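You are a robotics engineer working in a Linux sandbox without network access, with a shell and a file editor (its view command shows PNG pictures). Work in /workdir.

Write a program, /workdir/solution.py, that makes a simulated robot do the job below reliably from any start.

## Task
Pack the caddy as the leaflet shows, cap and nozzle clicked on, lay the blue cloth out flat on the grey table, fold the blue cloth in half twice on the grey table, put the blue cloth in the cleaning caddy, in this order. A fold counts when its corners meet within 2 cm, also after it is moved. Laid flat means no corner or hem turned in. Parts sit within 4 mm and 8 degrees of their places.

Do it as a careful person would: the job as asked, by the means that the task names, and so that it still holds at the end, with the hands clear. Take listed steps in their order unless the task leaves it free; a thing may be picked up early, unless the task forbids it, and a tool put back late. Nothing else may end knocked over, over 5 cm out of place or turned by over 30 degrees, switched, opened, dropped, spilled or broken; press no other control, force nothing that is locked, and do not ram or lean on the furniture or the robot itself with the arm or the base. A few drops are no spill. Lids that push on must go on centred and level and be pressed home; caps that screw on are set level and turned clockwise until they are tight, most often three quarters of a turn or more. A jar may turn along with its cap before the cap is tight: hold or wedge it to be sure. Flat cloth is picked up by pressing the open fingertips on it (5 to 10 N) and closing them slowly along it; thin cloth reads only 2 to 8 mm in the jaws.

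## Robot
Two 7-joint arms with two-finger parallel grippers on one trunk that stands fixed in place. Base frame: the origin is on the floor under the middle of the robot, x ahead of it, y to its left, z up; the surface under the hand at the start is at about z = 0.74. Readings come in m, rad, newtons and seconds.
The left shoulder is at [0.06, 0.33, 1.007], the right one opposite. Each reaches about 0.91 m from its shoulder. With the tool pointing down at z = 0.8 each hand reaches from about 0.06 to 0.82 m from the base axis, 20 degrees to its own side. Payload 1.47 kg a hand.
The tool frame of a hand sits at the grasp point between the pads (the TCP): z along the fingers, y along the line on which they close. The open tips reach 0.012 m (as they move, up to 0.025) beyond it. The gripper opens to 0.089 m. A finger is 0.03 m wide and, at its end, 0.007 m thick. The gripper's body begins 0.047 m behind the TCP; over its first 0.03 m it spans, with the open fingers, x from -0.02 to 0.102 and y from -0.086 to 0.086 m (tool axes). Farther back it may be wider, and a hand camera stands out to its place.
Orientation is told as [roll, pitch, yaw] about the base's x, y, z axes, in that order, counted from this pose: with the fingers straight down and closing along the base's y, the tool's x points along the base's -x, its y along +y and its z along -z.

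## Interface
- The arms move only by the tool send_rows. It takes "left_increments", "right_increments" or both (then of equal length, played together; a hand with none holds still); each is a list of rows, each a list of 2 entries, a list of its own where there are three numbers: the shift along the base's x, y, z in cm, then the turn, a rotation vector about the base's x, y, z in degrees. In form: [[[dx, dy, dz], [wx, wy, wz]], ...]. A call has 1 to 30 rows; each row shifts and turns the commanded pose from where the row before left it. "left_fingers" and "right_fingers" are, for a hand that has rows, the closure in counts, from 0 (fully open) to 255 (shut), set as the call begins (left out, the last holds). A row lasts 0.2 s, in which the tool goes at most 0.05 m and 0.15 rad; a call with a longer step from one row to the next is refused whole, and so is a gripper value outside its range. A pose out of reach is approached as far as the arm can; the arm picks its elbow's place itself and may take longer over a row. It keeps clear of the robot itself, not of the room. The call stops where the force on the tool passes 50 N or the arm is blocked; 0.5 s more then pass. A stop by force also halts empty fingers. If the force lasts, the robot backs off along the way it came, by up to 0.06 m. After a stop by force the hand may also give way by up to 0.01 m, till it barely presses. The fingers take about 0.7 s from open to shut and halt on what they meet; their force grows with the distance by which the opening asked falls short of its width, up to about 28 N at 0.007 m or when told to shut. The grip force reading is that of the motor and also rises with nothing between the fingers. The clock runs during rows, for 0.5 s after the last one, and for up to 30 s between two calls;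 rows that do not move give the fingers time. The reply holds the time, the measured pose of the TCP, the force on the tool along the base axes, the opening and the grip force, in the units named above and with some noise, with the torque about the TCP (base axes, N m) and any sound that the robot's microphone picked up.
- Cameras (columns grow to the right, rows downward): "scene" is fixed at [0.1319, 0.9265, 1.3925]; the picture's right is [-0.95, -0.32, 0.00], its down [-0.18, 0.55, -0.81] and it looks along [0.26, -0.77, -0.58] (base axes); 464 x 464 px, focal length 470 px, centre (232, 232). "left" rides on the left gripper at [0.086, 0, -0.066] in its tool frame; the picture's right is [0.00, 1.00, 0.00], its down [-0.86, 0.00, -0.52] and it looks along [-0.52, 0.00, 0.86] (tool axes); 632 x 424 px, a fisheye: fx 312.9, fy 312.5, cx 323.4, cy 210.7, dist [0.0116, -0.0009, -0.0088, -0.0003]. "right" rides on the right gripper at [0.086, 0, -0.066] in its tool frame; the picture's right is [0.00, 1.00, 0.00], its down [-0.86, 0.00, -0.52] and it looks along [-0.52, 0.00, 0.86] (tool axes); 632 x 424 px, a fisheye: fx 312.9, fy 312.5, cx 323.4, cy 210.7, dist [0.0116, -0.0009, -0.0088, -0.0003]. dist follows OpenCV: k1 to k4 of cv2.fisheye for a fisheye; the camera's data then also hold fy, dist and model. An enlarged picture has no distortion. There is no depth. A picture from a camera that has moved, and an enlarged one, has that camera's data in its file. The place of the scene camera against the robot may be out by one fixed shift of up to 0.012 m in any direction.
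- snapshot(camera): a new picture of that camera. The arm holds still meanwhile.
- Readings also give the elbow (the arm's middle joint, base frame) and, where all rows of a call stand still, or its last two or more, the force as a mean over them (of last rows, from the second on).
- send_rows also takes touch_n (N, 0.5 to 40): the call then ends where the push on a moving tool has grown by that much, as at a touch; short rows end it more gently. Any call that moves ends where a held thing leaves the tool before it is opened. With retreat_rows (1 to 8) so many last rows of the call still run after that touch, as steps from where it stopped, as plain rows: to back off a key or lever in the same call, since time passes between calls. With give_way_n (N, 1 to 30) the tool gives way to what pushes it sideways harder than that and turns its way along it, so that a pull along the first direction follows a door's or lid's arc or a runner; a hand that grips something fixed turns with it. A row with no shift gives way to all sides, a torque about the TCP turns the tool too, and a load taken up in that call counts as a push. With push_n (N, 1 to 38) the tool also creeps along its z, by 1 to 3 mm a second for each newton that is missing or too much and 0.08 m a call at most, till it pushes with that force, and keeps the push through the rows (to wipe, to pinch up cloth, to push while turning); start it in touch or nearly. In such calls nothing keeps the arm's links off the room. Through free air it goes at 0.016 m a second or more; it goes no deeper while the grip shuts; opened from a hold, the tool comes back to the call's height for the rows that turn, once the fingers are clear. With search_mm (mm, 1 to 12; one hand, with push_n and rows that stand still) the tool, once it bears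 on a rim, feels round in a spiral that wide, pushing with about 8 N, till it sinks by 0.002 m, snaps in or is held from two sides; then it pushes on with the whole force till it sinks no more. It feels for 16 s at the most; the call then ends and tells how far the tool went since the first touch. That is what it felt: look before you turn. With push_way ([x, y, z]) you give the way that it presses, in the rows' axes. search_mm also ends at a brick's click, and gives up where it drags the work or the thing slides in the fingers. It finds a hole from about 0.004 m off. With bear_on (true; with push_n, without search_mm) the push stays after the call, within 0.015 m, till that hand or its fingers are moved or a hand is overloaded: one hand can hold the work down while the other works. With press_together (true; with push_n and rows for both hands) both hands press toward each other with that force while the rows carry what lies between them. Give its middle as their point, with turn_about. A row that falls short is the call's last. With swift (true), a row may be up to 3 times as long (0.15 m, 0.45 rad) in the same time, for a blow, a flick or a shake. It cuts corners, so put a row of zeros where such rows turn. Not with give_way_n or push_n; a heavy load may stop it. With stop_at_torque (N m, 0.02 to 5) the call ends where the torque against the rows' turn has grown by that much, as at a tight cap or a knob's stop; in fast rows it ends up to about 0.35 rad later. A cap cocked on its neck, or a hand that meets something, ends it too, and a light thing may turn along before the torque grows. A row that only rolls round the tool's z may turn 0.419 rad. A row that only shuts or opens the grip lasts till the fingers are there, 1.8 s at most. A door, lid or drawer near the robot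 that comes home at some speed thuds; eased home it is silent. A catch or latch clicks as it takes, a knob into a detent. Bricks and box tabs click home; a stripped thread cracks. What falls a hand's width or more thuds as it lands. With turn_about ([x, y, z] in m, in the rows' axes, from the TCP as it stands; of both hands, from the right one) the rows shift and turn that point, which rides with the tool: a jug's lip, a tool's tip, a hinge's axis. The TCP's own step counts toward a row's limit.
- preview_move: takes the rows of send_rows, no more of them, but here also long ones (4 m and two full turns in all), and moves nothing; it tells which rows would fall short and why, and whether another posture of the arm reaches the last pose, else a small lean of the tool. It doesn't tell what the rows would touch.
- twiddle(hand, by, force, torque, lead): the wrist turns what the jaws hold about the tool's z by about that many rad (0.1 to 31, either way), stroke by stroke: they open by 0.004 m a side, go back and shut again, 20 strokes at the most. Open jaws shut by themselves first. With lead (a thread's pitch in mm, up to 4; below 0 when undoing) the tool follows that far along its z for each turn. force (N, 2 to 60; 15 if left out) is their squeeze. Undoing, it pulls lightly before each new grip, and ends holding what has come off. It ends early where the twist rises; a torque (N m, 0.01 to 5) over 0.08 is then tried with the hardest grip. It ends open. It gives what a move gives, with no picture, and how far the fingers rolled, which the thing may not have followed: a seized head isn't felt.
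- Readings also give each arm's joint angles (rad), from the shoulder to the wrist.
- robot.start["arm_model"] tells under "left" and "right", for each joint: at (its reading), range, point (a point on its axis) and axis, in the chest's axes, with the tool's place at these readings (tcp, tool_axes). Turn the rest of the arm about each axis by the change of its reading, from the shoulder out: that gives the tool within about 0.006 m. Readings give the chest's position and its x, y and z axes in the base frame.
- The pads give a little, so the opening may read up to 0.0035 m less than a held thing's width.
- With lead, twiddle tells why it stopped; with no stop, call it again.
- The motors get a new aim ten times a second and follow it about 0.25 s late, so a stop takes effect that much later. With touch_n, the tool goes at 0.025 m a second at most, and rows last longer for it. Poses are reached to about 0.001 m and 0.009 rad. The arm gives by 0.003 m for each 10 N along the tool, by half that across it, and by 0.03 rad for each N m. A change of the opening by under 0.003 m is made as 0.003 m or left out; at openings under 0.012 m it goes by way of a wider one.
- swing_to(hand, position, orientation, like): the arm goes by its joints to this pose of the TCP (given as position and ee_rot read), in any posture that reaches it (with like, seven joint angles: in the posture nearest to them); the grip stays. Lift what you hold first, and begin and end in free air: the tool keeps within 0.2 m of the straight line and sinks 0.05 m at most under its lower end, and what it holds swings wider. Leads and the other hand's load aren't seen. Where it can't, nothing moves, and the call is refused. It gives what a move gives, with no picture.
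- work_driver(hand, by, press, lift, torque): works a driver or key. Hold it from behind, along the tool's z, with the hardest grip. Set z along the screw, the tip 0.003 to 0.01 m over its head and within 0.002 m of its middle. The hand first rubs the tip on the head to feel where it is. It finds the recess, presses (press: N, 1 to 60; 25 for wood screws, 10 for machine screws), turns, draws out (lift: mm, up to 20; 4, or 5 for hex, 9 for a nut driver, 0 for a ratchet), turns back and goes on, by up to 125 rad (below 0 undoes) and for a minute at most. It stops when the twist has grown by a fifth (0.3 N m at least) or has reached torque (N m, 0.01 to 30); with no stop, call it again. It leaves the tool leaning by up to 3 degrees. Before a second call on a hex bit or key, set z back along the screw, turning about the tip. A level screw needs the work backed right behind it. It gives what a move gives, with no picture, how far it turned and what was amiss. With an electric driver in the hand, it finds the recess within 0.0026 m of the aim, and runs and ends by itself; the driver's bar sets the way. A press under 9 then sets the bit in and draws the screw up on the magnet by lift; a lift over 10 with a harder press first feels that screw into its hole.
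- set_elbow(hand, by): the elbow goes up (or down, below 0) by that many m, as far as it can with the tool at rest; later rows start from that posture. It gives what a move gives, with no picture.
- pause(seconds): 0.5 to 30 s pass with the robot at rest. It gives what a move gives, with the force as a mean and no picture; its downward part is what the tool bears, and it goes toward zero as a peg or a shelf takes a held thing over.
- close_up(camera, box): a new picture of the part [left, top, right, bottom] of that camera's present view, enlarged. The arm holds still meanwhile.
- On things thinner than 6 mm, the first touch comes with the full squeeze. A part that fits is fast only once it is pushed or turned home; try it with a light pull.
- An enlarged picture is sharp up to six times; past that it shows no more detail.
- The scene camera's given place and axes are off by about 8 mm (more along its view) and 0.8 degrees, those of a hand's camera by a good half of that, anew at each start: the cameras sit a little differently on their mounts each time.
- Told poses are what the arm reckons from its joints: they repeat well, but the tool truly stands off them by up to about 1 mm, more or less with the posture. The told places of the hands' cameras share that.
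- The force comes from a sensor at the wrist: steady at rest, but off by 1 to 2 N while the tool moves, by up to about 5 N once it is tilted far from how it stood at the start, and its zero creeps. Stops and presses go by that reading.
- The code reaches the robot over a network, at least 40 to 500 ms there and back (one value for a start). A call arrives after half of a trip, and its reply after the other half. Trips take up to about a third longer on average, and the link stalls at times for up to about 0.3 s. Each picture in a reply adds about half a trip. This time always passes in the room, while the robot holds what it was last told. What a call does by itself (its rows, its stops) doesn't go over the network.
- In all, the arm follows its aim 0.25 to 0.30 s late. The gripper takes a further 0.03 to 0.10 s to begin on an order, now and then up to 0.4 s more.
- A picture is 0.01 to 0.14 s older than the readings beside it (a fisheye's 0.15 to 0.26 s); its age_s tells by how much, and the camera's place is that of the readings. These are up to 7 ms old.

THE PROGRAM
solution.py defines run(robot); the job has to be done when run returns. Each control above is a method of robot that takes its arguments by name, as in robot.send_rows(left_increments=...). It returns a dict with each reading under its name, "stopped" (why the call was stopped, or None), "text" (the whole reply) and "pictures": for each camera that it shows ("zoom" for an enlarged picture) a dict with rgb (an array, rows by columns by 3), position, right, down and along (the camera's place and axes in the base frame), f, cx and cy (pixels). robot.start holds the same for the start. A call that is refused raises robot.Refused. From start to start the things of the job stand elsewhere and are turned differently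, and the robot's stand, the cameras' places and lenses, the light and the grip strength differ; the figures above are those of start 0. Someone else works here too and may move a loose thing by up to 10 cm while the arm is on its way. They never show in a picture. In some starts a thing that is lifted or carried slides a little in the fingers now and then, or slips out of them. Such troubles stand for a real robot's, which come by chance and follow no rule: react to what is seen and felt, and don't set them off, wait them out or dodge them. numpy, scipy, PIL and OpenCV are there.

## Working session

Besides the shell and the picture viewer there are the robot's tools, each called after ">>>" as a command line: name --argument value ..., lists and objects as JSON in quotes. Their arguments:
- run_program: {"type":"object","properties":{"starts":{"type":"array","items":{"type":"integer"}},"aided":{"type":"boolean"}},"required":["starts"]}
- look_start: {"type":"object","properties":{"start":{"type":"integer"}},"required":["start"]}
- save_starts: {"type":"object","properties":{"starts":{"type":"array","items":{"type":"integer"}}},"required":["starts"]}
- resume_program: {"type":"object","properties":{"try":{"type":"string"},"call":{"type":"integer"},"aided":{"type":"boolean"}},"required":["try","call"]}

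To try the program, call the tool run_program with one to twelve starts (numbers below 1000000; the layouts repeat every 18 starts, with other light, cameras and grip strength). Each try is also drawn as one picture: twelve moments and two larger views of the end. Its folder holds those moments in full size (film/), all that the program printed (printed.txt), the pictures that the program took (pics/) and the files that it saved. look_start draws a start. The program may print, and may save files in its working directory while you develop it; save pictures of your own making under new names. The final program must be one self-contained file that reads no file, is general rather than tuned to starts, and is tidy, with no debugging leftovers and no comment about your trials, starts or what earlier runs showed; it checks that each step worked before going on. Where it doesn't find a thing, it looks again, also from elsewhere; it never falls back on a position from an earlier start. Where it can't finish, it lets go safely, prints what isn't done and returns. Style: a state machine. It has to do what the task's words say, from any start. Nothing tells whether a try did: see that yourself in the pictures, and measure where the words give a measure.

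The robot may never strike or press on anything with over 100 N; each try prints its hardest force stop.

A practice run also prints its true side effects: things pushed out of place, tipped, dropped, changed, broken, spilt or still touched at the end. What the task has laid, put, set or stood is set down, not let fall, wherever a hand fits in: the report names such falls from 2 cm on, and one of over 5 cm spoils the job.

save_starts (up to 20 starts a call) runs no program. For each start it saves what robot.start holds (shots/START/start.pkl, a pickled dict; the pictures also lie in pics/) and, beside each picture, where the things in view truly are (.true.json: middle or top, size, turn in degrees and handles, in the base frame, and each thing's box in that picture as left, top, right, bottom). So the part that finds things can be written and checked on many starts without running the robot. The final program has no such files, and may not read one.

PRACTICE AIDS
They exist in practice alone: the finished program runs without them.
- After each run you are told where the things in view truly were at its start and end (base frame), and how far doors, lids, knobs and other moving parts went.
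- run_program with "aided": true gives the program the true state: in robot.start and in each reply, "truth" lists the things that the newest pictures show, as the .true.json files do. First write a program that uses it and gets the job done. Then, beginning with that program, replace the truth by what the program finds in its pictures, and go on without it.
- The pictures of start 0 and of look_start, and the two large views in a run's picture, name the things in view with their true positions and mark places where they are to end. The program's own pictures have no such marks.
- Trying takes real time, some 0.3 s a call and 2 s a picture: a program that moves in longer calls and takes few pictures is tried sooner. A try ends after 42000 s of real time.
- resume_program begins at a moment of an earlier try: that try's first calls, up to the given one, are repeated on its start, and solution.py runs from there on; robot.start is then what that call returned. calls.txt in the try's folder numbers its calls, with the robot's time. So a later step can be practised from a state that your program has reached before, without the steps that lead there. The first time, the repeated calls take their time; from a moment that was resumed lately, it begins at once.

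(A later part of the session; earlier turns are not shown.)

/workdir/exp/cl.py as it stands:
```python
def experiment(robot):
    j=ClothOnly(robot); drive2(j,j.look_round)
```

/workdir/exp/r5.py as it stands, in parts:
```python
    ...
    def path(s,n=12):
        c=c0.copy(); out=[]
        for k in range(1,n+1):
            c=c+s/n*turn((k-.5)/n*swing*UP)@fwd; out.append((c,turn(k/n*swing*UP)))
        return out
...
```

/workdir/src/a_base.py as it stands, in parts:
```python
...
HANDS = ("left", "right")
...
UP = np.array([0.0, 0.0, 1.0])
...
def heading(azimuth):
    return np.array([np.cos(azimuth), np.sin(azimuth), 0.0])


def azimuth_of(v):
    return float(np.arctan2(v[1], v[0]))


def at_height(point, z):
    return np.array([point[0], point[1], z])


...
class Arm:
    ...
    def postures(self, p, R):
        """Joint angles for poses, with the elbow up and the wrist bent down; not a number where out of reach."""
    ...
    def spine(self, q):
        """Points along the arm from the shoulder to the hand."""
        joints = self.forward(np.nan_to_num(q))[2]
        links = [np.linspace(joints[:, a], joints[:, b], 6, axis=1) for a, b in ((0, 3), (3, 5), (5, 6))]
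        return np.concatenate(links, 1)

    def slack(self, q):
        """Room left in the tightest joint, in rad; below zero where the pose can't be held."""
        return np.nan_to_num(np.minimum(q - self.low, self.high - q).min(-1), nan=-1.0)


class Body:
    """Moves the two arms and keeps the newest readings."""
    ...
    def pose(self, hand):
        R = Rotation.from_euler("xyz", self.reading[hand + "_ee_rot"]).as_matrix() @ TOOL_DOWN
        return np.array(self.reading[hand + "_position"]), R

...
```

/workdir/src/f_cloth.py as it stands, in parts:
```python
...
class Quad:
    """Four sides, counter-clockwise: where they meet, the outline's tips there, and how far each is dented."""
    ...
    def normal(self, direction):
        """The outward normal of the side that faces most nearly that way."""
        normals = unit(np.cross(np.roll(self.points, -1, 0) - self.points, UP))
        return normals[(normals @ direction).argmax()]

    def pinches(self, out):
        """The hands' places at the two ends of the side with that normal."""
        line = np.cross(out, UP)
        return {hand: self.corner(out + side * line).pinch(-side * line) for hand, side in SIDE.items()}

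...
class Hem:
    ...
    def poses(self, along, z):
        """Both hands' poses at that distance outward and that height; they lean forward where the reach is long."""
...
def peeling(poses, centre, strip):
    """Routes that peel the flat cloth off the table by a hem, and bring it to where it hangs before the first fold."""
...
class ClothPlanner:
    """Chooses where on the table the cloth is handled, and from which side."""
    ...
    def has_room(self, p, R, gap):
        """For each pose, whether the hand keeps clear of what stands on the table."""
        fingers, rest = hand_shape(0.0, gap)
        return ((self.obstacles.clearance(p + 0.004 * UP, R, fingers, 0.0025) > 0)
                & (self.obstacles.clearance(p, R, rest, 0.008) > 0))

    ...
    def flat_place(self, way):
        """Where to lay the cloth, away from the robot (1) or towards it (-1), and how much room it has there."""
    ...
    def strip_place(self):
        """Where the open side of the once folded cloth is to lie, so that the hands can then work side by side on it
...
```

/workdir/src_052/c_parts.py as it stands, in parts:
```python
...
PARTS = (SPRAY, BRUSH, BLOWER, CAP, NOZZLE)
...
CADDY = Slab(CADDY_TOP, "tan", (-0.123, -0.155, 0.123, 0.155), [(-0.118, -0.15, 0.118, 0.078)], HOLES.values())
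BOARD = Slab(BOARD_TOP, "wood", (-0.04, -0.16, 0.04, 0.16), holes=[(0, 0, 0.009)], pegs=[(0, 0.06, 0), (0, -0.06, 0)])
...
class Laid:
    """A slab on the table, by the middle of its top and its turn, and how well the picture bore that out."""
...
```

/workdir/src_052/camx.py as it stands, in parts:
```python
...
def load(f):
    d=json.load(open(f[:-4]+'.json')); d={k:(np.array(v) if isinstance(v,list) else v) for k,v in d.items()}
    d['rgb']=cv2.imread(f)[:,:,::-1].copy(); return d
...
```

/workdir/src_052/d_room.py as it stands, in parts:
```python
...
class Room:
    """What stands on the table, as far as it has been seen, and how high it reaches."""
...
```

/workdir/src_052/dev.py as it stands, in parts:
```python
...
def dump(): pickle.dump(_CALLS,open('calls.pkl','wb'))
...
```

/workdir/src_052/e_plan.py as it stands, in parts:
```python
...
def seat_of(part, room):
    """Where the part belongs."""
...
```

```bash
cd /workdir && sed -n '/AFTER_PACKING/,$p' runs/055_start122/log.txt | grep -v "slab \|holds" | cut -c1-230 | head -110
```

```text
#150 t=382 real=584 AFTER_PACKING gaps 88.3 89.0 apart 936 open 0.29 top 63 C [[431, 231, 1], [338, 173, 1], [301, 46, 1], [519, 174, 4]]
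#150 t=382 real=584 FIND_CORNERS gaps 88.3 89.0 apart 936 open 0.29 top 63 C [[431, 231, 1], [338, 173, 1], [301, 46, 1], [519, 174, 4]]
      choose take_hem [('l', 'C3[0 1] s0.60', ''), ('r', 'C2[1 0] s0.63', '')] out 0 [460  95] #155 top 0.67/1 C3 C2; 0.44/1 C3 --; 0.42/1 C3 --;
#155 t=387 real=602 TAKE_HEM gaps 88.3 89.0 apart 299 open 0.29 top 63 C [[431, 231, 1], [338, 173, 1], [301, 46, 1], [519, 174, 4]]
      pinch left C3[-1  1] s0.15 #157
      pinch right C2[ 1 -1] s0.08 #158
#161 t=409 real=686 HANG_CLOTH gaps 2.6 2.6 apart 208 open 0.29 top 57 C [[432, 231, 1], [339, 175, 1], [312, 49, 0], [519, 167, 0]]
   #162 send_rows STOP stopped in row 19 (right hand): the held thing left the tool; the commanded pose is now the measured one
#163 t=417 real=749 DRAW_OUT gaps 2.6 0.0 apart 350 open 0.15 top 369 C [[289, 291, 40], [232, 188, 1], [203, 266, 81], [234, 278, 343]]
#165 t=423 real=785 CHECK_FLAT gaps 50.6 50.6 apart 346 open 0.50 top 54 C [[331, 245, 1], [235, 184, 1], [436, 250, 9], [625, 261, 1]]
      quad len [376 271 365 104] dents [29 17 49  1] tips [31 27 61  6] ['--', '--', '--', '--'] #170
#170 t=430 real=798 FIND_CORNERS gaps 88.3 89.0 apart 544 open 0.50 top 54 C [[331, 245, 1], [235, 184, 1], [436, 250, 9], [625, 261, 1]]
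      choose take_hem [('r', 'C1[1 0] s0.16', ''), ('l', '-- s0.19', 'P')] out 0 [460  95] #175 top 0.31/1 -- C1; 0.31/1 -- C1; 0.30/1 -- C1;
#175 t=436 real=816 TAKE_HEM gaps 88.3 89.0 apart 299 open 0.50 top 54 C [[331, 245, 1], [235, 184, 1], [436, 250, 9], [625, 261, 1]]
      pinch right C1[ 0 -1] s-0.14 #177
      pinch left -- s0.25 #178
#181 t=455 real=862 HANG_CLOTH gaps 2.6 1.9 apart 156 open 0.50 top 43 C [[329, 246, 1], [229, 185, 1], [435, 235, 13], [624, 254, 1]]
   #183 send_rows STOP stopped in row 1 (left hand): the force on the tool changed by as much as was asked; the commanded pose now li
#183 t=463 real=922 DRAW_OUT gaps 2.6 1.9 apart 179 open 0.12 top 381 C [[229, -8, 73], [245, 58, 297], [256, 201, 265], [243, 244, 105]]
#185 t=470 real=970 CHECK_FLAT gaps 50.9 49.9 apart 178 open 0.64 top 48 C [[337, -88, 1], [568, -6, 1], [574, 105, 1], [379, 173, 1]]
      quad len [261 283 315 311] dents [24  5 30 45] tips [26 15  2 64] ['--', 'C3[-8 21]', 'C0[4 1]', '--'] #188
#188 t=474 real=978 FIND_CORNERS gaps 89.0 89.0 apart 339 open 0.64 top 48 C [[337, -88, 1], [568, -6, 1], [574, 105, 1], [379, 173, 1]]
      choose take_hem [('r', 'C0[1 0] s0.78', ''), ('l', '-- s0.55', 'P')] out 0 [460  95] #193 top 0.47/1 -- C0; 0.46/1 -- C0; 0.45/1 -- C0;
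#193 t=478 real=992 TAKE_HEM gaps 89.0 89.0 apart 299 open 0.64 top 48 C [[337, -88, 1], [568, -6, 1], [574, 105, 1], [379, 173, 1]]
      pinch right C0[2 0] s0.43 #195
      pinch left -- s-0.17 #196
#199 t=500 real=1070 HANG_CLOTH gaps 2.9 3.2 apart 235 open 0.60 top 47 C [[346, -71, 1], [572, -23, 1], [582, 94, 1], [389, 167, 1]]
   #201 send_rows STOP stopped in row 1 (right hand): the force on the tool changed by as much as was asked; the commanded pose now l
#201 t=505 real=1118 BRUSH_OUT gaps 2.9 3.2 apart 240 open 0.13 top 381 C [[223, -42, 352], [215, 239, 302], [269, 294, 118], [221, 71, 48]]
#203 t=513 real=1192 DRAW_OUT gaps 2.9 3.2 apart 236 open 0.12 top 385 C [[227, -78, 356], [227, 195, 304], [265, 246, 121], [243, 28, 51]]
#205 t=520 real=1248 CHECK_FLAT gaps 50.6 49.9 apart 236 open 0.74 top 41 C [[637, -72, 1], [560, 193, 2], [468, 265, 1], [360, 25, 1]]
      quad len [311 286 339 317] dents [35 19  2 34] tips [34 44  7 15] ['--', '--', '--', 'C0[13 -3]'] #210
#210 t=527 real=1259 FIND_CORNERS gaps 88.3 89.0 apart 420 open 0.74 top 41 C [[637, -72, 1], [560, 193, 2], [468, 265, 1], [360, 25, 1]]
      choose take_hem [('r', '-- s0.52', ''), ('l', '-- s0.76', 'P')] out 0 [460  95] #215 top 0.40/1 C0 --; 0.39/1 -- --; 0.39/1 C0 --;
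#215 t=531 real=1275 TAKE_HEM gaps 88.3 89.0 apart 299 open 0.74 top 41 C [[637, -72, 1], [560, 193, 2], [468, 265, 1], [360, 25, 1]]
      pinch right -- s0.04 #217
      pinch left -- s0.44 #223
#226 t=558 real=1367 HANG_CLOTH gaps 3.5 1.9 apart 189 open 0.73 top 44 C [[578, -108, 1], [552, 171, 1], [464, 264, 1], [307, 32, 12]]
   #228 send_rows STOP stopped in row 1 (right hand): the force on the tool changed by as much as was asked; the commanded pose now l
#228 t=564 real=1414 DRAW_OUT gaps 1.9 1.9 apart 194 open 0.10 top 374 C [[151, 214, 321], [262, 217, 1], [235, -19, 18], [243, -5, 350]]
#230 t=571 real=1448 CHECK_FLAT gaps 50.9 50.6 apart 189 open 0.84 top 30 C [[613, 241, 1], [280, 144, 1], [265, -87, 1], [619, -93, 1]]
      quad len [367 245 355 361] dents [20  1  7 10] tips [26 24  4 10] ['C0[ 9 22]', 'C1[-9 13]', 'C2[ 4 -1]', 'C3[ 5 -5]'] #233
#233 t=575 real=1454 FIND_CORNERS gaps 89.0 89.0 apart 342 open 0.84 top 30 C [[613, 241, 1], [280, 144, 1], [265, -87, 1], [619, -93, 1]]
      choose take_hem [('l', 'C0[-1  1] s0.91', ''), ('r', 'C3[-3  0] s0.02', '')] out 0 [460  95] #238 top 0.89/1 C0 C3; 0.53/1 -- C2; 0.53/1 -- C2;
#238 t=580 real=1469 TAKE_HEM gaps 89.0 89.0 apart 299 open 0.84 top 30 C [[613, 241, 1], [280, 144, 1], [265, -87, 1], [619, -93, 1]]
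      pinch left C0[-1  0] s0.77 #240
      pinch right C3[-1  2] s0.20 #241
#244 t=597 real=1492 HANG_CLOTH gaps 2.6 2.6 apart 293 open 0.83 top 28 C [[599, 238, 1], [293, 152, 1], [286, -104, 1], [605, -89, 3]]
   #246 send_rows STOP stopped in row 1 (right hand): the force on the tool changed by as much as was asked; the commanded pose now l
#246 t=603 real=1526 BRUSH_OUT gaps 2.6 2.6 apart 308 open 0.08 top 372 C [[227, 265, 353], [211, 257, 32], [244, -87, 34], [226, -77, 355]]
#248 t=611 real=1572 DRAW_OUT gaps 2.6 2.6 apart 303 open 0.09 top 375 C [[227, 263, 355], [221, 254, 34], [260, -82, 38], [227, -74, 358]]
#250 t=618 real=1602 CHECK_FLAT gaps 49.6 49.9 apart 304 open 0.98 top 11 C [[635, 261, 1], [283, 262, 1], [281, -93, 3], [634, -82, 1]]
      quad len [353 352 353 352] dents [3 4 5 3] tips [4 5 2 8] ['C0[-3  3]', 'C1[-4 -2]', 'C2[0 2]', 'C3[ 0 -6]'] #253
#253 t=622 real=1609 FIRST_FOLD gaps 89.0 89.0 apart 402 open 0.98 top 11 C [[635, 261, 1], [283, 262, 1], [281, -93, 3], [634, -82, 1]]
      strip [0.4399 0.0745 0.74  ] turn 78
      pinch left C1[-1  1] s0.27 #255
      pinch right C2[0 0] s0.43 #256
#260 t=641 real=1663 LAY_HALF gaps 2.6 2.6 apart 315 open 0.11 top 385 C [[224, -62, 41], [237, -38, 362], [567, -111, 385], [565, -112, 39]]
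      square C0[-1 -3] s-0.03 blunt 0 108 C [[253, 20, 11], [279, 142, 85], [607, 72, 109], [584, -42, 19]] #263
      square C3[11 -5] s-1.71 blunt 0 108 C [[253, 20, 11], [279, 142, 85], [607, 72, 109], [584, -42, 19]] #264
#264 t=648 real=1698 CLOSE_FIRST_FOLD gaps 2.6 2.6 apart 313 open 0.56 top 108 C [[253, 20, 11], [279, 142, 85], [607, 72, 109], [584, -42, 19]]
#266 t=653 real=1712 CHECK_FIRST_FOLD gaps 50.6 50.9 apart 313 open 0.51 top 13 MISS 2 2 [0 1 2] [1 0 2]
      quad len [358 175 350 176] dents [4 1 1 1] tips [5 7 2 2] ['--', '--', 'C1[0 3]', 'C2[4 1]'] #269
#269 t=659 real=1720 SECOND_FOLD gaps 88.3 89.0 apart 376 open 0.51 top 13 MISS 2 2 [0 1 2] [1 0 2]
#276 t=677 real=1771 CLOSE_SECOND_FOLD gaps 6.1 3.8 apart 123 open 0.46 top 35 MISS 2 33 [0 1 2] [ 1 -1 33]
      square C0[0 0] s0.38 blunt 2 105 MISS 3 33 [1 2 2] [ 2 -2 33] #278
#281 t=687 real=1825 CHECK_SECOND_FOLD gaps 30.1 29.4 apart 247 open 0.27 top 22 SPREAD xy 28 3d 29 [[-4, -4, 0], [-5, -2, 1], [-9, 7, 7], [18, -2, 15]] at [256  17 741]
      quad len [175 179 181 181] dents [1 5 3 1] tips [2 3 7 1] ['--', '--', 'C1[-5 -2]', '--'] #284
#284 t=693 real=1833 PUSH_TO_EDGE gaps 89.0 89.0 apart 406 open 0.27 top 22 SPREAD xy 28 3d 29 [[-4, -4, 0], [-5, -2, 1], [-9, 7, 7], [18, -2, 15]] at [256  17 741]
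      overhang [204  15] expected [205  21] tip [ 0 37  0] C [[209, 22, 741], [208, 23, 742], [204, 33, 748], [231, 24, 756]] #290
      overhang [184  19] expected [181  20] tip [ 0 30 -1] C [[189, 26, 741], [188, 27, 742], [184, 37, 748], [210, 28, 756]] #292
      overhang [179  21] expected [181  20] tip [ 0 31  1] C [[185, 27, 741], [184, 29, 742], [181, 38, 748], [206, 29, 757]] #294
#294 t=714 real=1872 TAKE_FOLDED gaps 89.0 80.0 apart 170 open 0.26 top 22 SPREAD xy 26 3d 28 [[-4, -4, 0], [-5, -2, 1], [-8, 7, 7], [17, -2, 16]] at [189  31 741]
#302 t=728 real=1950 HOIST_FOLDED gaps 89.0 3.8 apart 171 open 0.22 top 104 SPREAD xy 17 3d 23 [[4, -5, 0], [-4, 0, 10], [-6, 9, 16], [5, -4, 2]] at [231  43 829]
GIVEUP dev limit
```

```bash
cd /workdir && cat > t/sf.py <<'EOF'
import re,glob,sys
for f in sorted(glob.glob('runs/04[5-9]*/log.txt')+glob.glob('runs/05*/log.txt')+glob.glob('runs/06*/log.txt')):
    if len(sys.argv)>1 and not re.search(sys.argv[1],f): continue
    s=open(f).read()
    a=re.findall(r'CHECK_FIRST_FOLD.*MISS \d+ \d+ (.*)',s); b=re.findall(r'CLOSE_SECOND_FOLD gaps ([\d.]+ [\d.]+).*?top (\d+) (?:MISS \d+ \d+ )?(.*)',s); c=re.findall(r'CHECK_SECOND_FOLD.*SPREAD (xy \d+ 3d \d+ \[\[.*\]\])',s); d=re.findall(r'FINISH.*SPREAD (xy \d+ 3d \d+)',s)
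    n=len(re.findall(r' HANG_CLOTH',s))
    if a and b: print(f[5:-8].replace('_start','_').ljust(7),n,re.sub(r'\s+',' ',a[-1]).ljust(24),'|',b[-1][0],b[-1][1],re.sub(r'\s+',' ',b[-1][2].split('] [')[-1])[:14].ljust(14),'|',(c[0].replace(', ',' ') if c else '').ljust(62),d[-1] if d else '')
EOF
python3 t/sf.py
```

```text
045_36  1 [7 4 0] [ 8 -8 -2]       | 8.1 6.0 23  3 4 -4]       | xy 12 3d 13 [[-7 -5 1] [2 4 6] [4 2 7] [2 0 0]]                xy 16 3d 19
045_38  1 [8 4 0] [ 5 -5 -2]       | 7.6 6.5 20 -1 -6 -5]      | xy 10 3d 15 [[-6 -5 2] [-1 5 13] [3 1 14] [4 -1 0]]            xy 10 3d 16
045_39  1 [4 2 0] [ 1 -6 -2]       | 7.6 7.1 21 -1 -6 -5]      | xy 7 3d 13 [[-4 -2 3] [0 3 13] [3 -3 13] [1 1 0]]              xy 9 3d 17
045_40  2 [5 9 2] [-10 -14 0]      | 7.1 4.8 34  -4 -13 33]    | xy 23 3d 31 [[-5 -6 0] [0 3 2] [-7 -6 5] [13 8 23]]            xy 16 3d 20
045_42  1 [6 3 0] [ 6 -7 -2]       | 7.7 7.7 19 -1 -6 -3]      | xy 8 3d 14 [[-3 -3 1] [-2 4 13] [0 0 13] [4 1 0]]              xy 3 3d 11
045_47  1 [9 3 0] [ 9 -3 -2]       | 8.6 2.0 19  3 -4 -16]     | xy 14 3d 14 [[-5 -8 1] [1 6 3] [0 5 5] [4 -2 0]]               xy 16 3d 19
045_48  2 [ 5 -4 0] [ 3 -5 -2]     | 7.2 6.5 22 -2 -3 -5]      | xy 10 3d 16 [[0 -3 2] [-3 3 9] [-3 3 12] [6 -3 0]]             xy 8 3d 19
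045_50  1 [ 4 -3 -9] [ 6 -3 -2]    | 8.0 4.8 35  -3 -6 -33]    | xy 14 3d 22 [[-4 -4 2] [1 7 10] [3 4 20] [1 -7 0]]             xy 14 3d 20
045_51  1 [6 4 0] [ 0 -3 -2]       | 8.4 7.2 22 -2 -5 -5]      | xy 13 3d 18 [[-2 -7 1] [-2 6 9] [-1 6 14] [4 -3 0]]            xy 14 3d 17
045_52  1 [ 2 1 -1] [ 4 -7 -2]     | 6.4 6.0 21 -1 -4 -5]      | xy 7 3d 15 [[-3 -3 3] [1 4 13] [4 0 15] [-2 -2 0]]             xy 7 3d 14
045_53  1 [ 4 2 -3] [ 5 -8 -2]     | 7.1 6.4 21 -2 -8 -6]      | xy 10 3d 16 [[-1 -4 1] [-1 6 13] [0 0 13] [3 -3 0]]            xy 12 3d 16
047_54  1 [9 3 0] [ 9 -5 -2]       | 7.2 6.8 31  -2 -6 -30]    | xy 13 3d 19 [[-1 -3 1] [-5 4 5] [-3 -3 16] [8 2 0]]            
047_55  1 [ 7 0 -1] [ 3 -4 -2]     | 7.6 6.5 21 -2 -6 -7]      | xy 12 3d 15 [[-5 5 2] [0 -2 9] [2 -6 11] [3 4 0]]              xy 17 3d 19
047_58  1 [ 8 1 -1] [ 4 -4 -2]     | 7.6 8.4 21  -2 -2 -14]    | xy 16 3d 22 [[-6 5 2] [-3 -3 7] [6 -6 18] [3 6 0]]             xy 14 3d 20
047_59  1 [ 7 2 -1] [ 2 -4 -2]     | 7.6 7.6 20  0 -3 -6]      | xy 13 3d 17 [[-3 4 1] [-3 -4 12] [2 -7 11] [4 6 0]]            xy 13 3d 14
047_61  1 [ 4 1 -1] [ 3 -7 -2]     | 7.2 8.7 21  -3 -5 -13]    | xy 11 3d 15 [[-4 3 2] [-1 0 10] [4 -6 12] [1 4 0]]             xy 13 3d 14
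047_63  1 [ 3 1 -1] [ 5 -5 -2]     | 7.0 5.2 32  -2 -8 -30]    | xy 8 3d 16 [[0 -3 2] [-1 5 6] [-1 1 15] [3 -3 0]]              xy 8 3d 17
047_64  1 [6 0 0] [ 3 -4 -2]       | 7.0 9.6 22  -3 -6 -16]    | xy 12 3d 14 [[-3 4 2] [-3 -3 6] [2 -7 8] [4 5 0]]              xy 10 3d 16
047_67  1 [ 0 1 -2] [ 3 -4 -2]     | 6.5 7.7 21 -1 -3 -6]      | xy 14 3d 19 [[-4 3 3] [2 -2 14] [5 -6 13] [-4 5 0]]            xy 15 3d 15
047_68  1 [ 3 -1 -1] [ 7 -2 -2]    | 8.1 13.3 23  -2 -1 -22]    | xy 26 3d 31 [[-8 1 2] [-5 -1 6] [18 -1 20] [-4 0 0]]           xy 19 3d 21
047_69  1 [5 5 0] [ 1 -2 -2]       | 8.0 6.7 22  0 -1 -6]      | xy 10 3d 18 [[-5 1 1] [-1 -3 10] [5 -3 15] [0 6 0]]            xy 16 3d 18
048_72  1 [7 3 0] [ 8 -17 -3]      | 7.0 1.5 21  3 -7 -17]     | xy 14 3d 14 [[-4 -7 2] [1 5 4] [2 6 5] [2 -3 0]]               xy 14 3d 15
048_73  1 [6 2 0] [ 3 -4 -2]       | 6.7 6.7 20 -1 -4 -5]      | xy 7 3d 13 [[-3 -1 2] [-2 2 12] [1 -1 11] [4 1 0]]             xy 7 3d 11
048_74  1 [3 7 0] [ 2 -7 -2]       | 9.7 5.9 22 -1 -7 -5]      | xy 10 3d 18 [[-4 -4 1] [-2 4 16] [6 -4 16] [-1 3 0]]           xy 10 3d 17
048_75  4 [0 7 1] [ -8 -14 0]      | 12.2 10.9 20  -4 -17 -1]    |                                                                
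048_77  1 [10 1 -1] [ 4 -6 -2]     | 7.6 8.0 20  -2 -4 -15]    | xy 10 3d 14 [[-4 1 1] [-2 0 8] [1 -4 12] [6 2 0]]              xy 13 3d 14
048_78  2 [5 2 2] [-18 -23 0]      | 5.2 10.7 23 -10 -25 3]     | xy 42 3d 46 [[-6 1 0] [-3 4 2] [-4 -22 3] [12 18 23]]          
048_80  1 [ 5 1 -1] [ 5 0 -2]      | 7.9 6.3 21  0 -2 -5]      | xy 6 3d 13 [[-3 0 1] [-1 0 12] [2 -1 13] [3 2 0]]              xy 13 3d 15
048_82  1 [ 5 1 -3] [ 4 -5 -2]     | 6.9 7.6 21 -1 -4 -5]      | xy 7 3d 11 [[-2 2 3] [-3 1 9] [1 -5 10] [3 2 0]]               xy 9 3d 14
048_84  1 [ 6 -1 -1] [ 3 -6 -2]    | 7.0 7.4 21 -1 -5 -5]      | xy 6 3d 12 [[-3 1 2] [-2 2 11] [2 -3 12] [3 1 0]]              xy 8 3d 15
048_86  1 [ 7 -3 -5] [ 7 -1 -1]    | 7.0 4.5 33  -1 -4 -32]    | xy 8 3d 17 [[-6 1 2] [3 1 11] [1 0 17] [3 -2 0]]               xy 11 3d 17
048_88  1 [ 3 1 -1] [ 3 -4 -2]     | 9.6 7.8 22 -1 -4 -6]      | xy 7 3d 14 [[-3 1 2] [-1 1 11] [3 -3 13] [0 2 0]]              xy 9 3d 14
048_89  1 [-1 17 3] [ 7 -3 -2]     | 7.3 8.3 21  -2 -5 -17]    | xy 21 3d 22 [[2 -5 0] [-2 -4 3] [1 -6 9] [-1 15 0]]            xy 13 3d 19
049_21  2 [ 4 2 -1] [ 1 -1 -2]     | 7.3 7.3 20 -1 -2 -5]      | xy 8 3d 13 [[-2 1 1] [-3 -1 12] [2 -4 11] [3 4 0]]             xy 11 3d 15
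049_22  2 [ 2 2 -1] [3 1 0]        | 7.5 11.7 21 -1 0 -2]       | xy 7 3d 12 [[-2 1 2] [-4 0 11] [4 -2 11] [2 2 0]]              xy 8 3d 13
049_25  2 [ 6 0 -1] [ 7 -4 -2]     | 7.7 12.7 20  -2 -3 -18]    | xy 9 3d 13 [[-4 1 2] [-3 1 5] [5 -3 11] [2 2 0]]               xy 4 3d 13
049_29  2 [2 2 1] [-7 5 0]         | 12.9 5.3 31 -7 5 0]        | xy 24 3d 28 [[2 1 25] [0 -1 0] [-10 -9 1] [7 8 17]]            xy 18 3d 26
049_31  2 [12 2 -8] [ 5 0 -1]      | 8.0 7.2 20  0 1 -4]       | xy 13 3d 19 [[1 0 3] [-6 0 14] [-3 1 15] [7 -2 0]]             xy 9 3d 15
049_33  2 [ 4 -3 -1] [-1 -8 -2]    | 8.0 6.7 21  0 -1 -5]      | xy 7 3d 15 [[-1 0 1] [-3 2 14] [1 0 14] [4 -1 0]]              xy 5 3d 15
049_39  2 [13 -2 -1] [ 1 -5 -2]    | 6.9 7.1 21 -1 -5 -6]      | xy 13 3d 22 [[-4 2 8] [-4 1 18] [0 -4 19] [9 0 0]]             xy 13 3d 16
049_43  2 [2 7 1] [ 0 -9 -2]       | 6.5 8.4 25  -2 -4 -15]    | xy 8 3d 13 [[0 -4 0] [-2 1 7] [3 0 12] [0 4 0]]                xy 5 3d 11
049_49  2 [ 2 2 -1] [11 0 -1]      | 7.3 7.3 22  0 3 -1]       | xy 7 3d 18 [[-2 -3 3] [0 -1 18] [3 2 17] [0 0 0]]              xy 8 3d 16
049_56  2 [ 3 -2 -1] [ 0 -10 -3]   | 7.6 6.1 21 -1 -4 -6]      | xy 6 3d 15 [[1 -2 1] [-2 1 11] [-2 1 14] [4 -1 0]]             xy 13 3d 16
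049_65  2 [ 4 2 -1] [ 5 -6 -2]     | 7.0 11.8 21  -3 -4 -14]    | xy 8 3d 15 [[-4 -1 2] [-1 2 6] [4 -2 15] [0 1 0]]              xy 8 3d 16
055_101 1 [ 8 3 -1] [ 6 -4 -2]     | 8.5 7.9 22  -2 -3 -14]    | xy 11 3d 20 [[-4 3 1] [-4 -2 10] [3 -5 17] [5 6 0]]            xy 20 3d 23
055_112 2 [-12 2 0] [-7 4 1]       | 8.1 5.6 33 -7 3 1]        | xy 13 3d 20 [[5 -5 15] [2 1 0] [-5 4 0] [-1 2 12]]             xy 10 3d 12
055_113 1 [11 -1 -1] [ 5 -3 -2]    | 8.0 8.4 21 -1 -4 -5]      | xy 10 3d 14 [[-4 1 1] [-4 1 10] [0 -3 11] [7 1 0]]             xy 12 3d 14
055_114 1 [6 3 0] [ 7 -6 -2]       | 7.7 13.6 21  -3 -5 -17]    | xy 8 3d 14 [[-3 -4 1] [-2 2 6] [0 3 13] [4 -1 0]]              xy 9 3d 18
055_115 1 [ 7 2 -3] [ 2 -3 -2]     | 7.6 8.0 21 -1 -1 -5]      | xy 7 3d 13 [[-4 1 2] [-2 0 12] [2 -3 11] [3 3 0]]              xy 14 3d 17
055_116 2 [ 4 0 -1] [-1 -1 -1]     | 7.9 6.4 21 -1 -1 -4]      | xy 5 3d 11 [[-1 2 2] [-1 -2 9] [0 -3 10] [3 2 0]]              xy 15 3d 19
055_117 1 [ 3 0 -2] [ 6 -6 -2]     | 7.2 10.3 22  -3 -6 -15]    | xy 7 3d 13 [[1 -2 2] [-1 2 5] [-3 2 11] [3 -3 0]]              xy 5 3d 14
055_118 2 [ 5 -2 -1] [ 6 -4 -2]    | 7.7 13.2 23  -3 -2 -19]    | xy 16 3d 20 [[-1 -5 1] [-8 5 4] [3 4 19] [6 -4 0]]             xy 17 3d 18
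055_119 1 [8 3 0] [ 9 -5 -2]       | 7.1 6.0 35  -2 -9 -33]    | xy 13 3d 18 [[-2 0 1] [-6 4 5] [0 -6 14] [7 3 0]]              xy 4 3d 6
055_120 2 [ 3 -3 -1] [ 3 -3 -2]    | 8.6 8.2 21  0 -1 -6]      | xy 14 3d 17 [[2 -4 2] [-3 2 7] [-5 6 10] [6 -4 0]]             xy 9 3d 16
055_121 1 [-5 12 -1] [ 6 -3 -2]    | 6.6 7.4 22  0 -4 -5]      | xy 12 3d 17 [[-1 -2 1] [0 -1 10] [3 -5 12] [-3 6 0]]           xy 10 3d 14
055_122 5 [0 1 2] [1 0 2]          | 6.1 3.8 35  1 -1 33]      | xy 28 3d 29 [[-4 -4 0] [-5 -2 1] [-9 7 7] [18 -2 15]]          
```

```bash
cd /workdir && ls t exp | tr '\n' ' '; grep -l side_to_lift t/*.py exp/*.py; cat $(grep -l side_to_lift t/*.py | head -1)
```

```text
exp: _v.py c1.py c2.py cl.py d1.py e1.py e10.py e11.py e2.py e3.py e4.py e5.py e6.py e7.py e8.py e9.py ear.py f1.py f1a.py f2.py f2a.py force.py full.py lib10.py lib11.py lib8.py m1.py m2.py p1.py r1.py r2.py r24.py r3.py r4.py r5.py r51.py r6.py r7.py rigid.py rlib.py rs.py s1.py s1a.py  t: a_base_v1.txt b44.py bo.py bru.py c1.pkl c10.pkl c11.pkl c12.pkl c14.pkl c16.pkl c2.pkl c4.pkl c5.pkl c6.pkl c8.pkl c9.pkl c_parts_v1.txt cal1.py caps.pkl cd.py cf.py col.py cv.py cw.py cx.py dry.py e1.py e2.py e31.py e32.py e33.py e34.py e35.py e36.py e37.py e43.py e44.py e45.py e46.py ear.py ed.py f1.py fin1.py fin2.py free.py h1.py h2.py h3.py h4.py h5.py h6.py h7.py h8.py h9.py hg.py j7.py jq.py k1.py k2.py k3.py lay.py ld.py mkroom.py mock.py mv.py nz.py o1.py o2.py o3.py o4.py ov.py pl.py pl2.py pl3.py prof.py pv.py q1.py q2.py q3.py q4.py q5.py q6.py q7.py q8.py q9.py room0.pkl room1.pkl room10.pkl room11.pkl room12.pkl room13.pkl room14.pkl room15.pkl room16.pkl room17.pkl room2.pkl room3.pkl room4.pkl room5.pkl room6.pkl room7.pkl room8.pkl room9.pkl sf.py sim.py sl.py so.py sp.py sp1.py sp2.py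 sq.py st1.py st2.py st3.py sv.py sv_b0.pkl sv_b1.pkl sv_o0.pkl sv_o1.pkl tl.py tp.py tr.py tt.py vs.py vw.py x.py exp/force.py
```

```bash
cd /workdir && cat exp/force.py; echo ----; cat t/mkroom.py; echo ----; cat t/sl.py | head -50; echo ----; cat t/cl.py 2>/dev/null | head; ls -t t | head -20
```

```text
CLOTHLIM[:]=[6,400]
wrap(ClothPlanner,'side_to_lift',lambda s,r,q,*a:say('      lift side %d skew %d'%(np.degrees(azimuth_of(r)),1000*q.skew(r))))
class Forced(Folder):
    force=False
    def check_flat(self):
        nxt=super().check_flat(); self.force=False
        if nxt==self.first_fold and self.attempts['lay the cloth flat']<2:
            self.force=True; self.steps_done=1; return self.find_corners
        return nxt
    def whole_hems(self,outlines):
        for m,way,p,h in super().whole_hems(outlines):
            side=abs(unit(p['left'].point-p['right'].point)[0])>.7
            yield m+(1.0 if self.force and side and START%3 else 0),way,p,h
def experiment(robot):
    j=Forced(robot); drive2(j,j.look_round)
----
exec(open('/workdir/t/ld.py').read())
SH=np.array([[.06,.33,1],[.06,-.33,1]])
for st,run in((0,'022_start0'),(3,'022_start3'),(7,'022_start7'),(13,'023_start13'),(15,'023_start15'),(17,'023_start17')):
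    V=views(run); ns=sorted(V); room=Room(SH); (l,T),(r,T2)=V[ns[0]],V[ns[1]]; T={**T,**T2}
    for slab,v in((CADDY,r),(BOARD,l)): room.slabs[slab]=fit_slab(spot_slab(slab,v,room),v,v.fingers)
    for v in(l,r): room.see_cloth(v)
    P={}
    for n,part in PN.items():
        c=np.array(T[n]['centre']); cands=[]
        for k in ns[:40]:
            v,t=V[k]
            if n in t and np.linalg.norm(np.array(t[n]['centre'])-c)<.003 and (k==ns[0] or v.rgb.shape[0]==v.rgb.shape[1] and np.linalg.norm(v.tool[0]-c)<.12):
                cands+=[pin_down(m,v,room) for m in spot(part,v,room,near=c)[:1]]
        p=max(cands,key=lambda p:p.score-50*np.linalg.norm(p.centre-c)); P[n]=(p.centre,p.axis); print(st,n,np.round(1000*(p.centre-c)),round(np.degrees(p.tilt)),T[n]['tilt'])
    pickle.dump(([(l.centre,l.yaw) for l in room.slabs.values()],room.cloth,P),open(f'/workdir/t/room{st}.pkl','wb'))
----
exec(open('/workdir/t/ld.py').read())
st=pickle.load(open('/workdir/shots/0/start.pkl','rb'))
class Rb: start=st
body=Body(Rb); seen=set()
for f in sorted(glob.glob('runs/04[578]*/calls.pkl')):
    s=int(f.split('start')[1].split('/')[0])%18
    if s in seen: continue
    seen.add(s); room=Room([a.shoulder for a in body.arms.values()])
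    for c in pickle.load(open(f,'rb')):
        for t in c[3].get('truth') or []:
            for slab,name in((CADDY,'cleaning caddy'),(BOARD,'parts board')):
                if t['name']==name and 'centre' in t: room.slabs[slab]=Laid(slab,at_height(t['centre'],slab.top),np.radians(t['yaw']))
    for q in PARTS: room.parts[q]=seat_of(q,room); room.packed.add(q)
    pl=ClothPlanner(body,room); strip=pl.strip_place(); res=[]
    for way in(1,-1):
        h,r=pl.flat_place(way); fw=way*h.out; lf=np.cross(UP,fw)
        P=h.middle+np.array([-.176*fw-.176*lf-.008*lf,.176*fw-.176*lf+.008*lf,.176*fw+.176*lf+.008*lf,-.176*fw+.176*lf-.008*lf]); q=Quad(P,P,np.zeros(4))
        e=[]
        for az in(np.pi,-np.pi/2,np.pi/2):
            out=q.normal(heading(az)); poses={k:p.pose() for k,p in q.pinches(out).items()}
            e.append('%.2f(%d)'%(pl.ease([{k:[poses[k]]+r_ for k,r_ in peeling(poses,q.centre,strip).items()}],.04,.11)[0],1000*q.skew(out)))
        res.append('%s room %d: %s'%(h.middle[:2],1000*r,' '.join(e)))
    print(s,*res,sep=' | ')
----
sf.py
st1.py
ear.py
sl.py
f1.py
cx.py
cw.py
cv.py
caps.pkl
cd.py
cf.py
ov.py
sv_b1.pkl
sv_o1.pkl
sv.py
sv_o0.pkl
sv_b0.pkl
bo.py
bru.py
sp2.py
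```

```bash
cd /workdir && cat t/ld.py | head -30; time python3 t/sl.py 2>&1 | sort -n
```

```text
import sys,glob,json,pickle,os,time
for _f in sorted(glob.glob('/workdir/src/[a-f]_*.py')):
    if 'old' not in _f: exec(compile(open(_f).read(),_f,'exec'))
np.set_printoptions(precision=4,suppress=True,linewidth=200)
def shots(run):
    calls=[]; last=None
    for c in pickle.load(open(f'/workdir/runs/{run}/calls.pkl','rb')):
        if 'left_position' in c[3]: last=c[3]
        if c[1] in('snapshot','close_up'): calls.append((c[0],c[1],c[2],{**(last or {}),**c[3]}))
    files=[f for f in sorted(glob.glob(f'/workdir/runs/{run}/pics/*.png'),key=lambda f:int(os.path.basename(f).split('_')[0])) if not os.path.basename(f).startswith('000_')]
    out=[]
    for c,f in zip(calls,files):
        d=json.load(open(f[:-4]+'.json')); d['rgb']=cv2.imread(f)[:,:,::-1].copy(); h=c[2]['camera']; r=c[3]
        pose=None if h=='scene' else (np.array(r[h+'_position']),Rotation.from_euler('xyz',r[h+'_ee_rot']).as_matrix()@TOOL_DOWN)
        out.append(dict(pic=d,hand=h,pose=pose,file=f,reading=r,n=c[0],args=c[2]))
    return out
def sample(img,px):
    px=np.asarray(px,np.float32); sh=px.shape[:-1]; p=px.reshape(-1,sh[-1],2)
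    return cv2.remap(img,p[...,0],p[...,1],cv2.INTER_LINEAR,borderMode=cv2.BORDER_REPLICATE).reshape(sh+img.shape[2:])
CAM=np.array([.0864,0,-.066])
def corrected(s,m):
    v=View(s['pic']); R=s['pose'][1]; v.origin=v.origin+R@m[:3]; v.axes=v.axes@turn(R@m[3:6]).T
    if len(m)>6: v.focal=v.focal*(1+m[6])
    return v

def calibrated(run,cache={}):
    S=shots(run); out={}
    for h in HANDS:
        own=[s for s in S if s['hand']==h]; grey=table_grey(View(own[0]['pic']))
        m0=rough_mount(View(own[0]['pic'],own[0]['pose'],grey=grey)); m,met=fine_mount([s['pic'] for s in own[3:5]],own[3]['pose'],m0,grey); out[h]=(m0,m,met,grey)
0 | [ 0.46 -0.04] room 33: 0.23(-16) -0.19(15) 0.30(15) | [ 0.47  -0.025] room 37: 0.30(-15) -0.50(15) 0.30(15)
1 | [0.46  0.085] room 37: 0.16(-16) 0.09(15) 0.06(15) | [0.48  0.085] room 38: 0.22(-16) 0.02(15) 0.03(15)
2 | [0.46 0.04] room 36: 0.22(-16) -0.03(15) 0.26(15) | [0.49 0.03] room 33: 0.30(-16) 0.07(15) 0.16(15)
3 | [ 0.46 -0.02] room 36: 0.22(-15) 0.30(15) -0.07(15) | [ 0.46 -0.03] room 35: 0.22(-16) 0.06(15) 0.29(15)
4 | [0.46  0.115] room 36: 0.13(-16) -1.00(15) -0.04(15) | [0.46  0.105] room 35: 0.23(-15) 0.17(15) -0.50(15)
5 | [0.46  0.075] room 38: 0.17(-16) 0.13(15) 0.10(15) | [0.48  0.075] room 38: 0.24(-16) 0.07(15) 0.06(15)
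6 | [0.46 0.  ] room 36: 0.27(-16) 0.13(15) 0.24(15) | [0.47 0.  ] room 36: 0.30(-16) 0.10(15) 0.24(15)
7 | [0.46 0.  ] room 56: 0.27(-16) 0.13(15) 0.24(15) | [0.47 0.  ] room 40: 0.30(-16) 0.10(15) 0.24(15)
8 | [0.47  0.025] room 12: 0.30(-15) 0.29(15) 0.02(15) | [0.48  0.025] room 12: 0.30(-15) 0.27(15) 0.00(15)
9 | [0.46 0.  ] room 56: 0.27(-16) 0.13(15) 0.24(15) | [0.47 0.  ] room 40: 0.30(-16) 0.10(15) 0.24(15)
10 | [0.46 0.  ] room 56: 0.27(-16) 0.13(15) 0.24(15) | [0.47 0.  ] room 40: 0.30(-16) 0.10(15) 0.24(15)
11 | [0.46 0.  ] room 56: 0.27(-16) 0.13(15) 0.24(15) | [0.47 0.  ] room 40: 0.30(-16) 0.10(15) 0.24(15)
12 | [0.46 0.  ] room 53: 0.27(-16) 0.13(15) 0.24(15) | [0.47 0.  ] room 40: 0.30(-16) 0.10(15) 0.24(15)
13 | [0.45  0.035] room 29: 0.20(-16) 0.01(15) 0.27(15) | [0.46  0.035] room 29: 0.23(-16) -0.03(15) 0.27(15)
14 | [0.46  0.095] room 37: 0.15(-16) 0.05(15) 0.03(15) | [0.48  0.095] room 37: 0.21(-16) -1.00(15) -0.01(15)
15 | [ 0.46  -0.015] room 35: 0.24(-16) 0.10(15) 0.26(15) | [0.47 0.  ] room 35: 0.29(-15) 0.26(15) 0.07(15)
16 | [0.46 0.  ] room 56: 0.27(-16) 0.13(15) 0.24(15) | [0.47 0.  ] room 40: 0.30(-16) 0.10(15) 0.24(15)
17 | [0.46 0.  ] room 44: 0.27(-16) 0.13(15) 0.24(15) | [0.47 0.  ] room 40: 0.30(-16) 0.10(15) 0.24(15)
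real	0m52.125s
user	0m51.995s
sys	0m0.188s
```

```bash
cd /workdir && cat > t/sl2.py <<'EOF'
exec(open('/workdir/t/ld.py').read())
st=pickle.load(open('/workdir/shots/0/start.pkl','rb'))
class Rb: start=st
body=Body(Rb); ROOMS={}
if os.path.exists('t/rooms.pkl'): L=pickle.load(open('t/rooms.pkl','rb'))
else:
    L={}
    for f in sorted(glob.glob('runs/04[578]*/calls.pkl')):
        s=int(f.split('start')[1].split('/')[0])%18
        if s in L: continue
        L[s]={}
        for c in pickle.load(open(f,'rb')):
            for t in c[3].get('truth') or []:
                if t['name'] in('cleaning caddy','parts board') and 'centre' in t: L[s][t['name']]=(t['centre'],t['yaw'])
    pickle.dump(L,open('t/rooms.pkl','wb'))
def room_of(s):
    room=Room([a.shoulder for a in body.arms.values()])
    for slab,name in((CADDY,'cleaning caddy'),(BOARD,'parts board')):
        c,y=L[s][name]; room.slabs[slab]=Laid(slab,at_height(c,slab.top),np.radians(y))
    for q in PARTS: room.parts[q]=seat_of(q,room); room.packed.add(q)
    return room
def quad_of(h,way,sk=.008):
    fw=way*h.out; lf=np.cross(UP,fw)
    P=h.middle+np.array([-.176*fw-.176*lf-sk*lf,.176*fw-.176*lf+sk*lf,.176*fw+.176*lf+sk*lf,-.176*fw+.176*lf-sk*lf]); return Quad(P,P,np.zeros(4))
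def detail(pl,opt):
    sp=[]
    for hand in HANDS:
        p,R=(np.array(c) for c in zip(*opt[hand])); arm=pl.arms[hand]; q=arm.postures(p,R); sl=np.minimum(q-arm.low,arm.high-q)
        print('   ',hand[0],' '.join('%5.2f/J%d%s'%(arm.slack(q[i]),np.nan_to_num(sl[i]).argmin()+1,' ' if ok else '!') for i,ok in enumerate(pl.has_room(p,R,.04))),'J7',np.round(q[[0,3,-1],6],2)); sp.append(arm.spine(q))
    print('    apart',np.round(np.linalg.norm(sp[0][:,:,None]-sp[1][:,None],axis=-1).min((1,2)),3))
if __name__=='__main__':
  for s in(14,4,1):
    pl=ClothPlanner(body,room_of(s)); strip=pl.strip_place(); h,r=pl.flat_place(1); q=quad_of(h,1)
    print(s,h.middle,np.degrees(azimuth_of(h.out)),'strip',strip.middle,np.degrees(azimuth_of(strip.out)))
    for az in(-np.pi/2,np.pi/2):
        out=q.normal(heading(az)); poses={k:p.pose() for k,p in q.pinches(out).items()}
        print('  side',round(np.degrees(az))); detail(pl,{k:[poses[k]]+r_ for k,r_ in peeling(poses,q.centre,strip).items()})
EOF
python3 t/sl2.py
```

```text
14 [0.46  0.095 0.74 ] 0.0 strip [ 0.4218 -0.0106  0.74  ] -102.00000000000001
  side -90
    l  0.91/J4   0.92/J4   0.94/J4   1.13/J6   1.14/J6   1.14/J6   1.15/J6   1.14/J4   1.11/J4   1.08/J4  J7 [1.08 0.9  0.88]
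    r  0.32/J7   0.32/J7   0.48/J4   0.05/J4   0.18/J4   0.28/J4   0.36/J4   0.43/J4   0.48/J4   0.53/J4  J7 [-2.73 -2.51 -2.51]
    apart [0.222 0.216 0.167 0.139 0.15  0.16  0.17  0.18  0.186 0.19 ]
  side 90
    l  0.08/J7   0.08/J7   0.24/J7   0.30/J7   0.67/J4   0.92/J4   1.14/J4   1.14/J6   1.12/J6   1.08/J4  J7 [-2.98 -2.75  0.88]
    r  0.81/J4   0.81/J4   0.96/J4   0.66/J4   1.02/J4   1.15/J6   1.10/J4   0.93/J4   0.71/J4   0.53/J4  J7 [ 1.13  1.04 -2.51]
    apart [0.197 0.187 0.146 0.114 0.227 0.297 0.307 0.31  0.284 0.19 ]
4 [0.46  0.115 0.74 ] 0.0 strip [ 0.4368 -0.0256  0.74  ] -102.00000000000001
  side -90
    l  0.85/J4   0.85/J4   0.89/J4   1.13/J6   1.13/J6   1.14/J6   1.15/J6   1.11/J4   1.07/J4   1.01/J4  J7 [1.05 0.87 0.87]
    r  0.35/J7   0.35/J7   0.43/J4  -1.00/J1   0.13/J4   0.26/J4   0.35/J4   0.42/J4   0.48/J4   0.51/J7  J7 [-2.71   nan -2.54]
    apart [0.224 0.219 0.168 0.442 0.15  0.159 0.167 0.174 0.179 0.18 ]
  side 90
    l  0.04/J7   0.04/J7   0.20/J7   0.26/J7   0.66/J4   0.90/J4   1.12/J4   1.14/J6   1.13/J6   1.01/J4  J7 [-3.01 -2.79  0.87]
    r  0.70/J4   0.69/J4   0.87/J4   0.57/J4   0.97/J4   1.12/J4   1.08/J4   0.92/J4   0.70/J4   0.51/J7  J7 [ 1.14  1.06 -2.54]
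    apart [0.193 0.182 0.14  0.105 0.221 0.297 0.306 0.309 0.278 0.18 ]
1 [0.46  0.085 0.74 ] 0.0 strip [ 0.4113 -0.0264  0.74  ] -99.0
  side -90
    l  0.95/J4   0.95/J4   0.97/J4   1.14/J6   1.14/J6   1.15/J4   1.12/J4   1.09/J4   1.06/J4   1.02/J4  J7 [1.09 0.92 0.98]
    r  0.31/J7   0.31/J7   0.48/J7   0.09/J4   0.22/J4   0.31/J4   0.39/J4   0.45/J4   0.49/J7   0.48/J7  J7 [-2.75 -2.52 -2.58]
    apart [0.221 0.215 0.166 0.138 0.147 0.155 0.164 0.17  0.172 0.174]
  side 90
    l  0.10/J7   0.09/J7   0.25/J7   0.32/J7   0.67/J4   0.93/J4   1.15/J4   1.13/J6   1.12/J6   1.02/J4  J7 [-2.96 -2.74  0.98]
    r  0.87/J4   0.86/J4   1.00/J4   0.71/J4   1.06/J4   1.14/J6   1.11/J4   0.94/J4   0.72/J4   0.48/J7  J7 [ 1.12  1.03 -2.58]
    apart [0.2   0.19  0.149 0.118 0.233 0.298 0.307 0.311 0.275 0.174]
```

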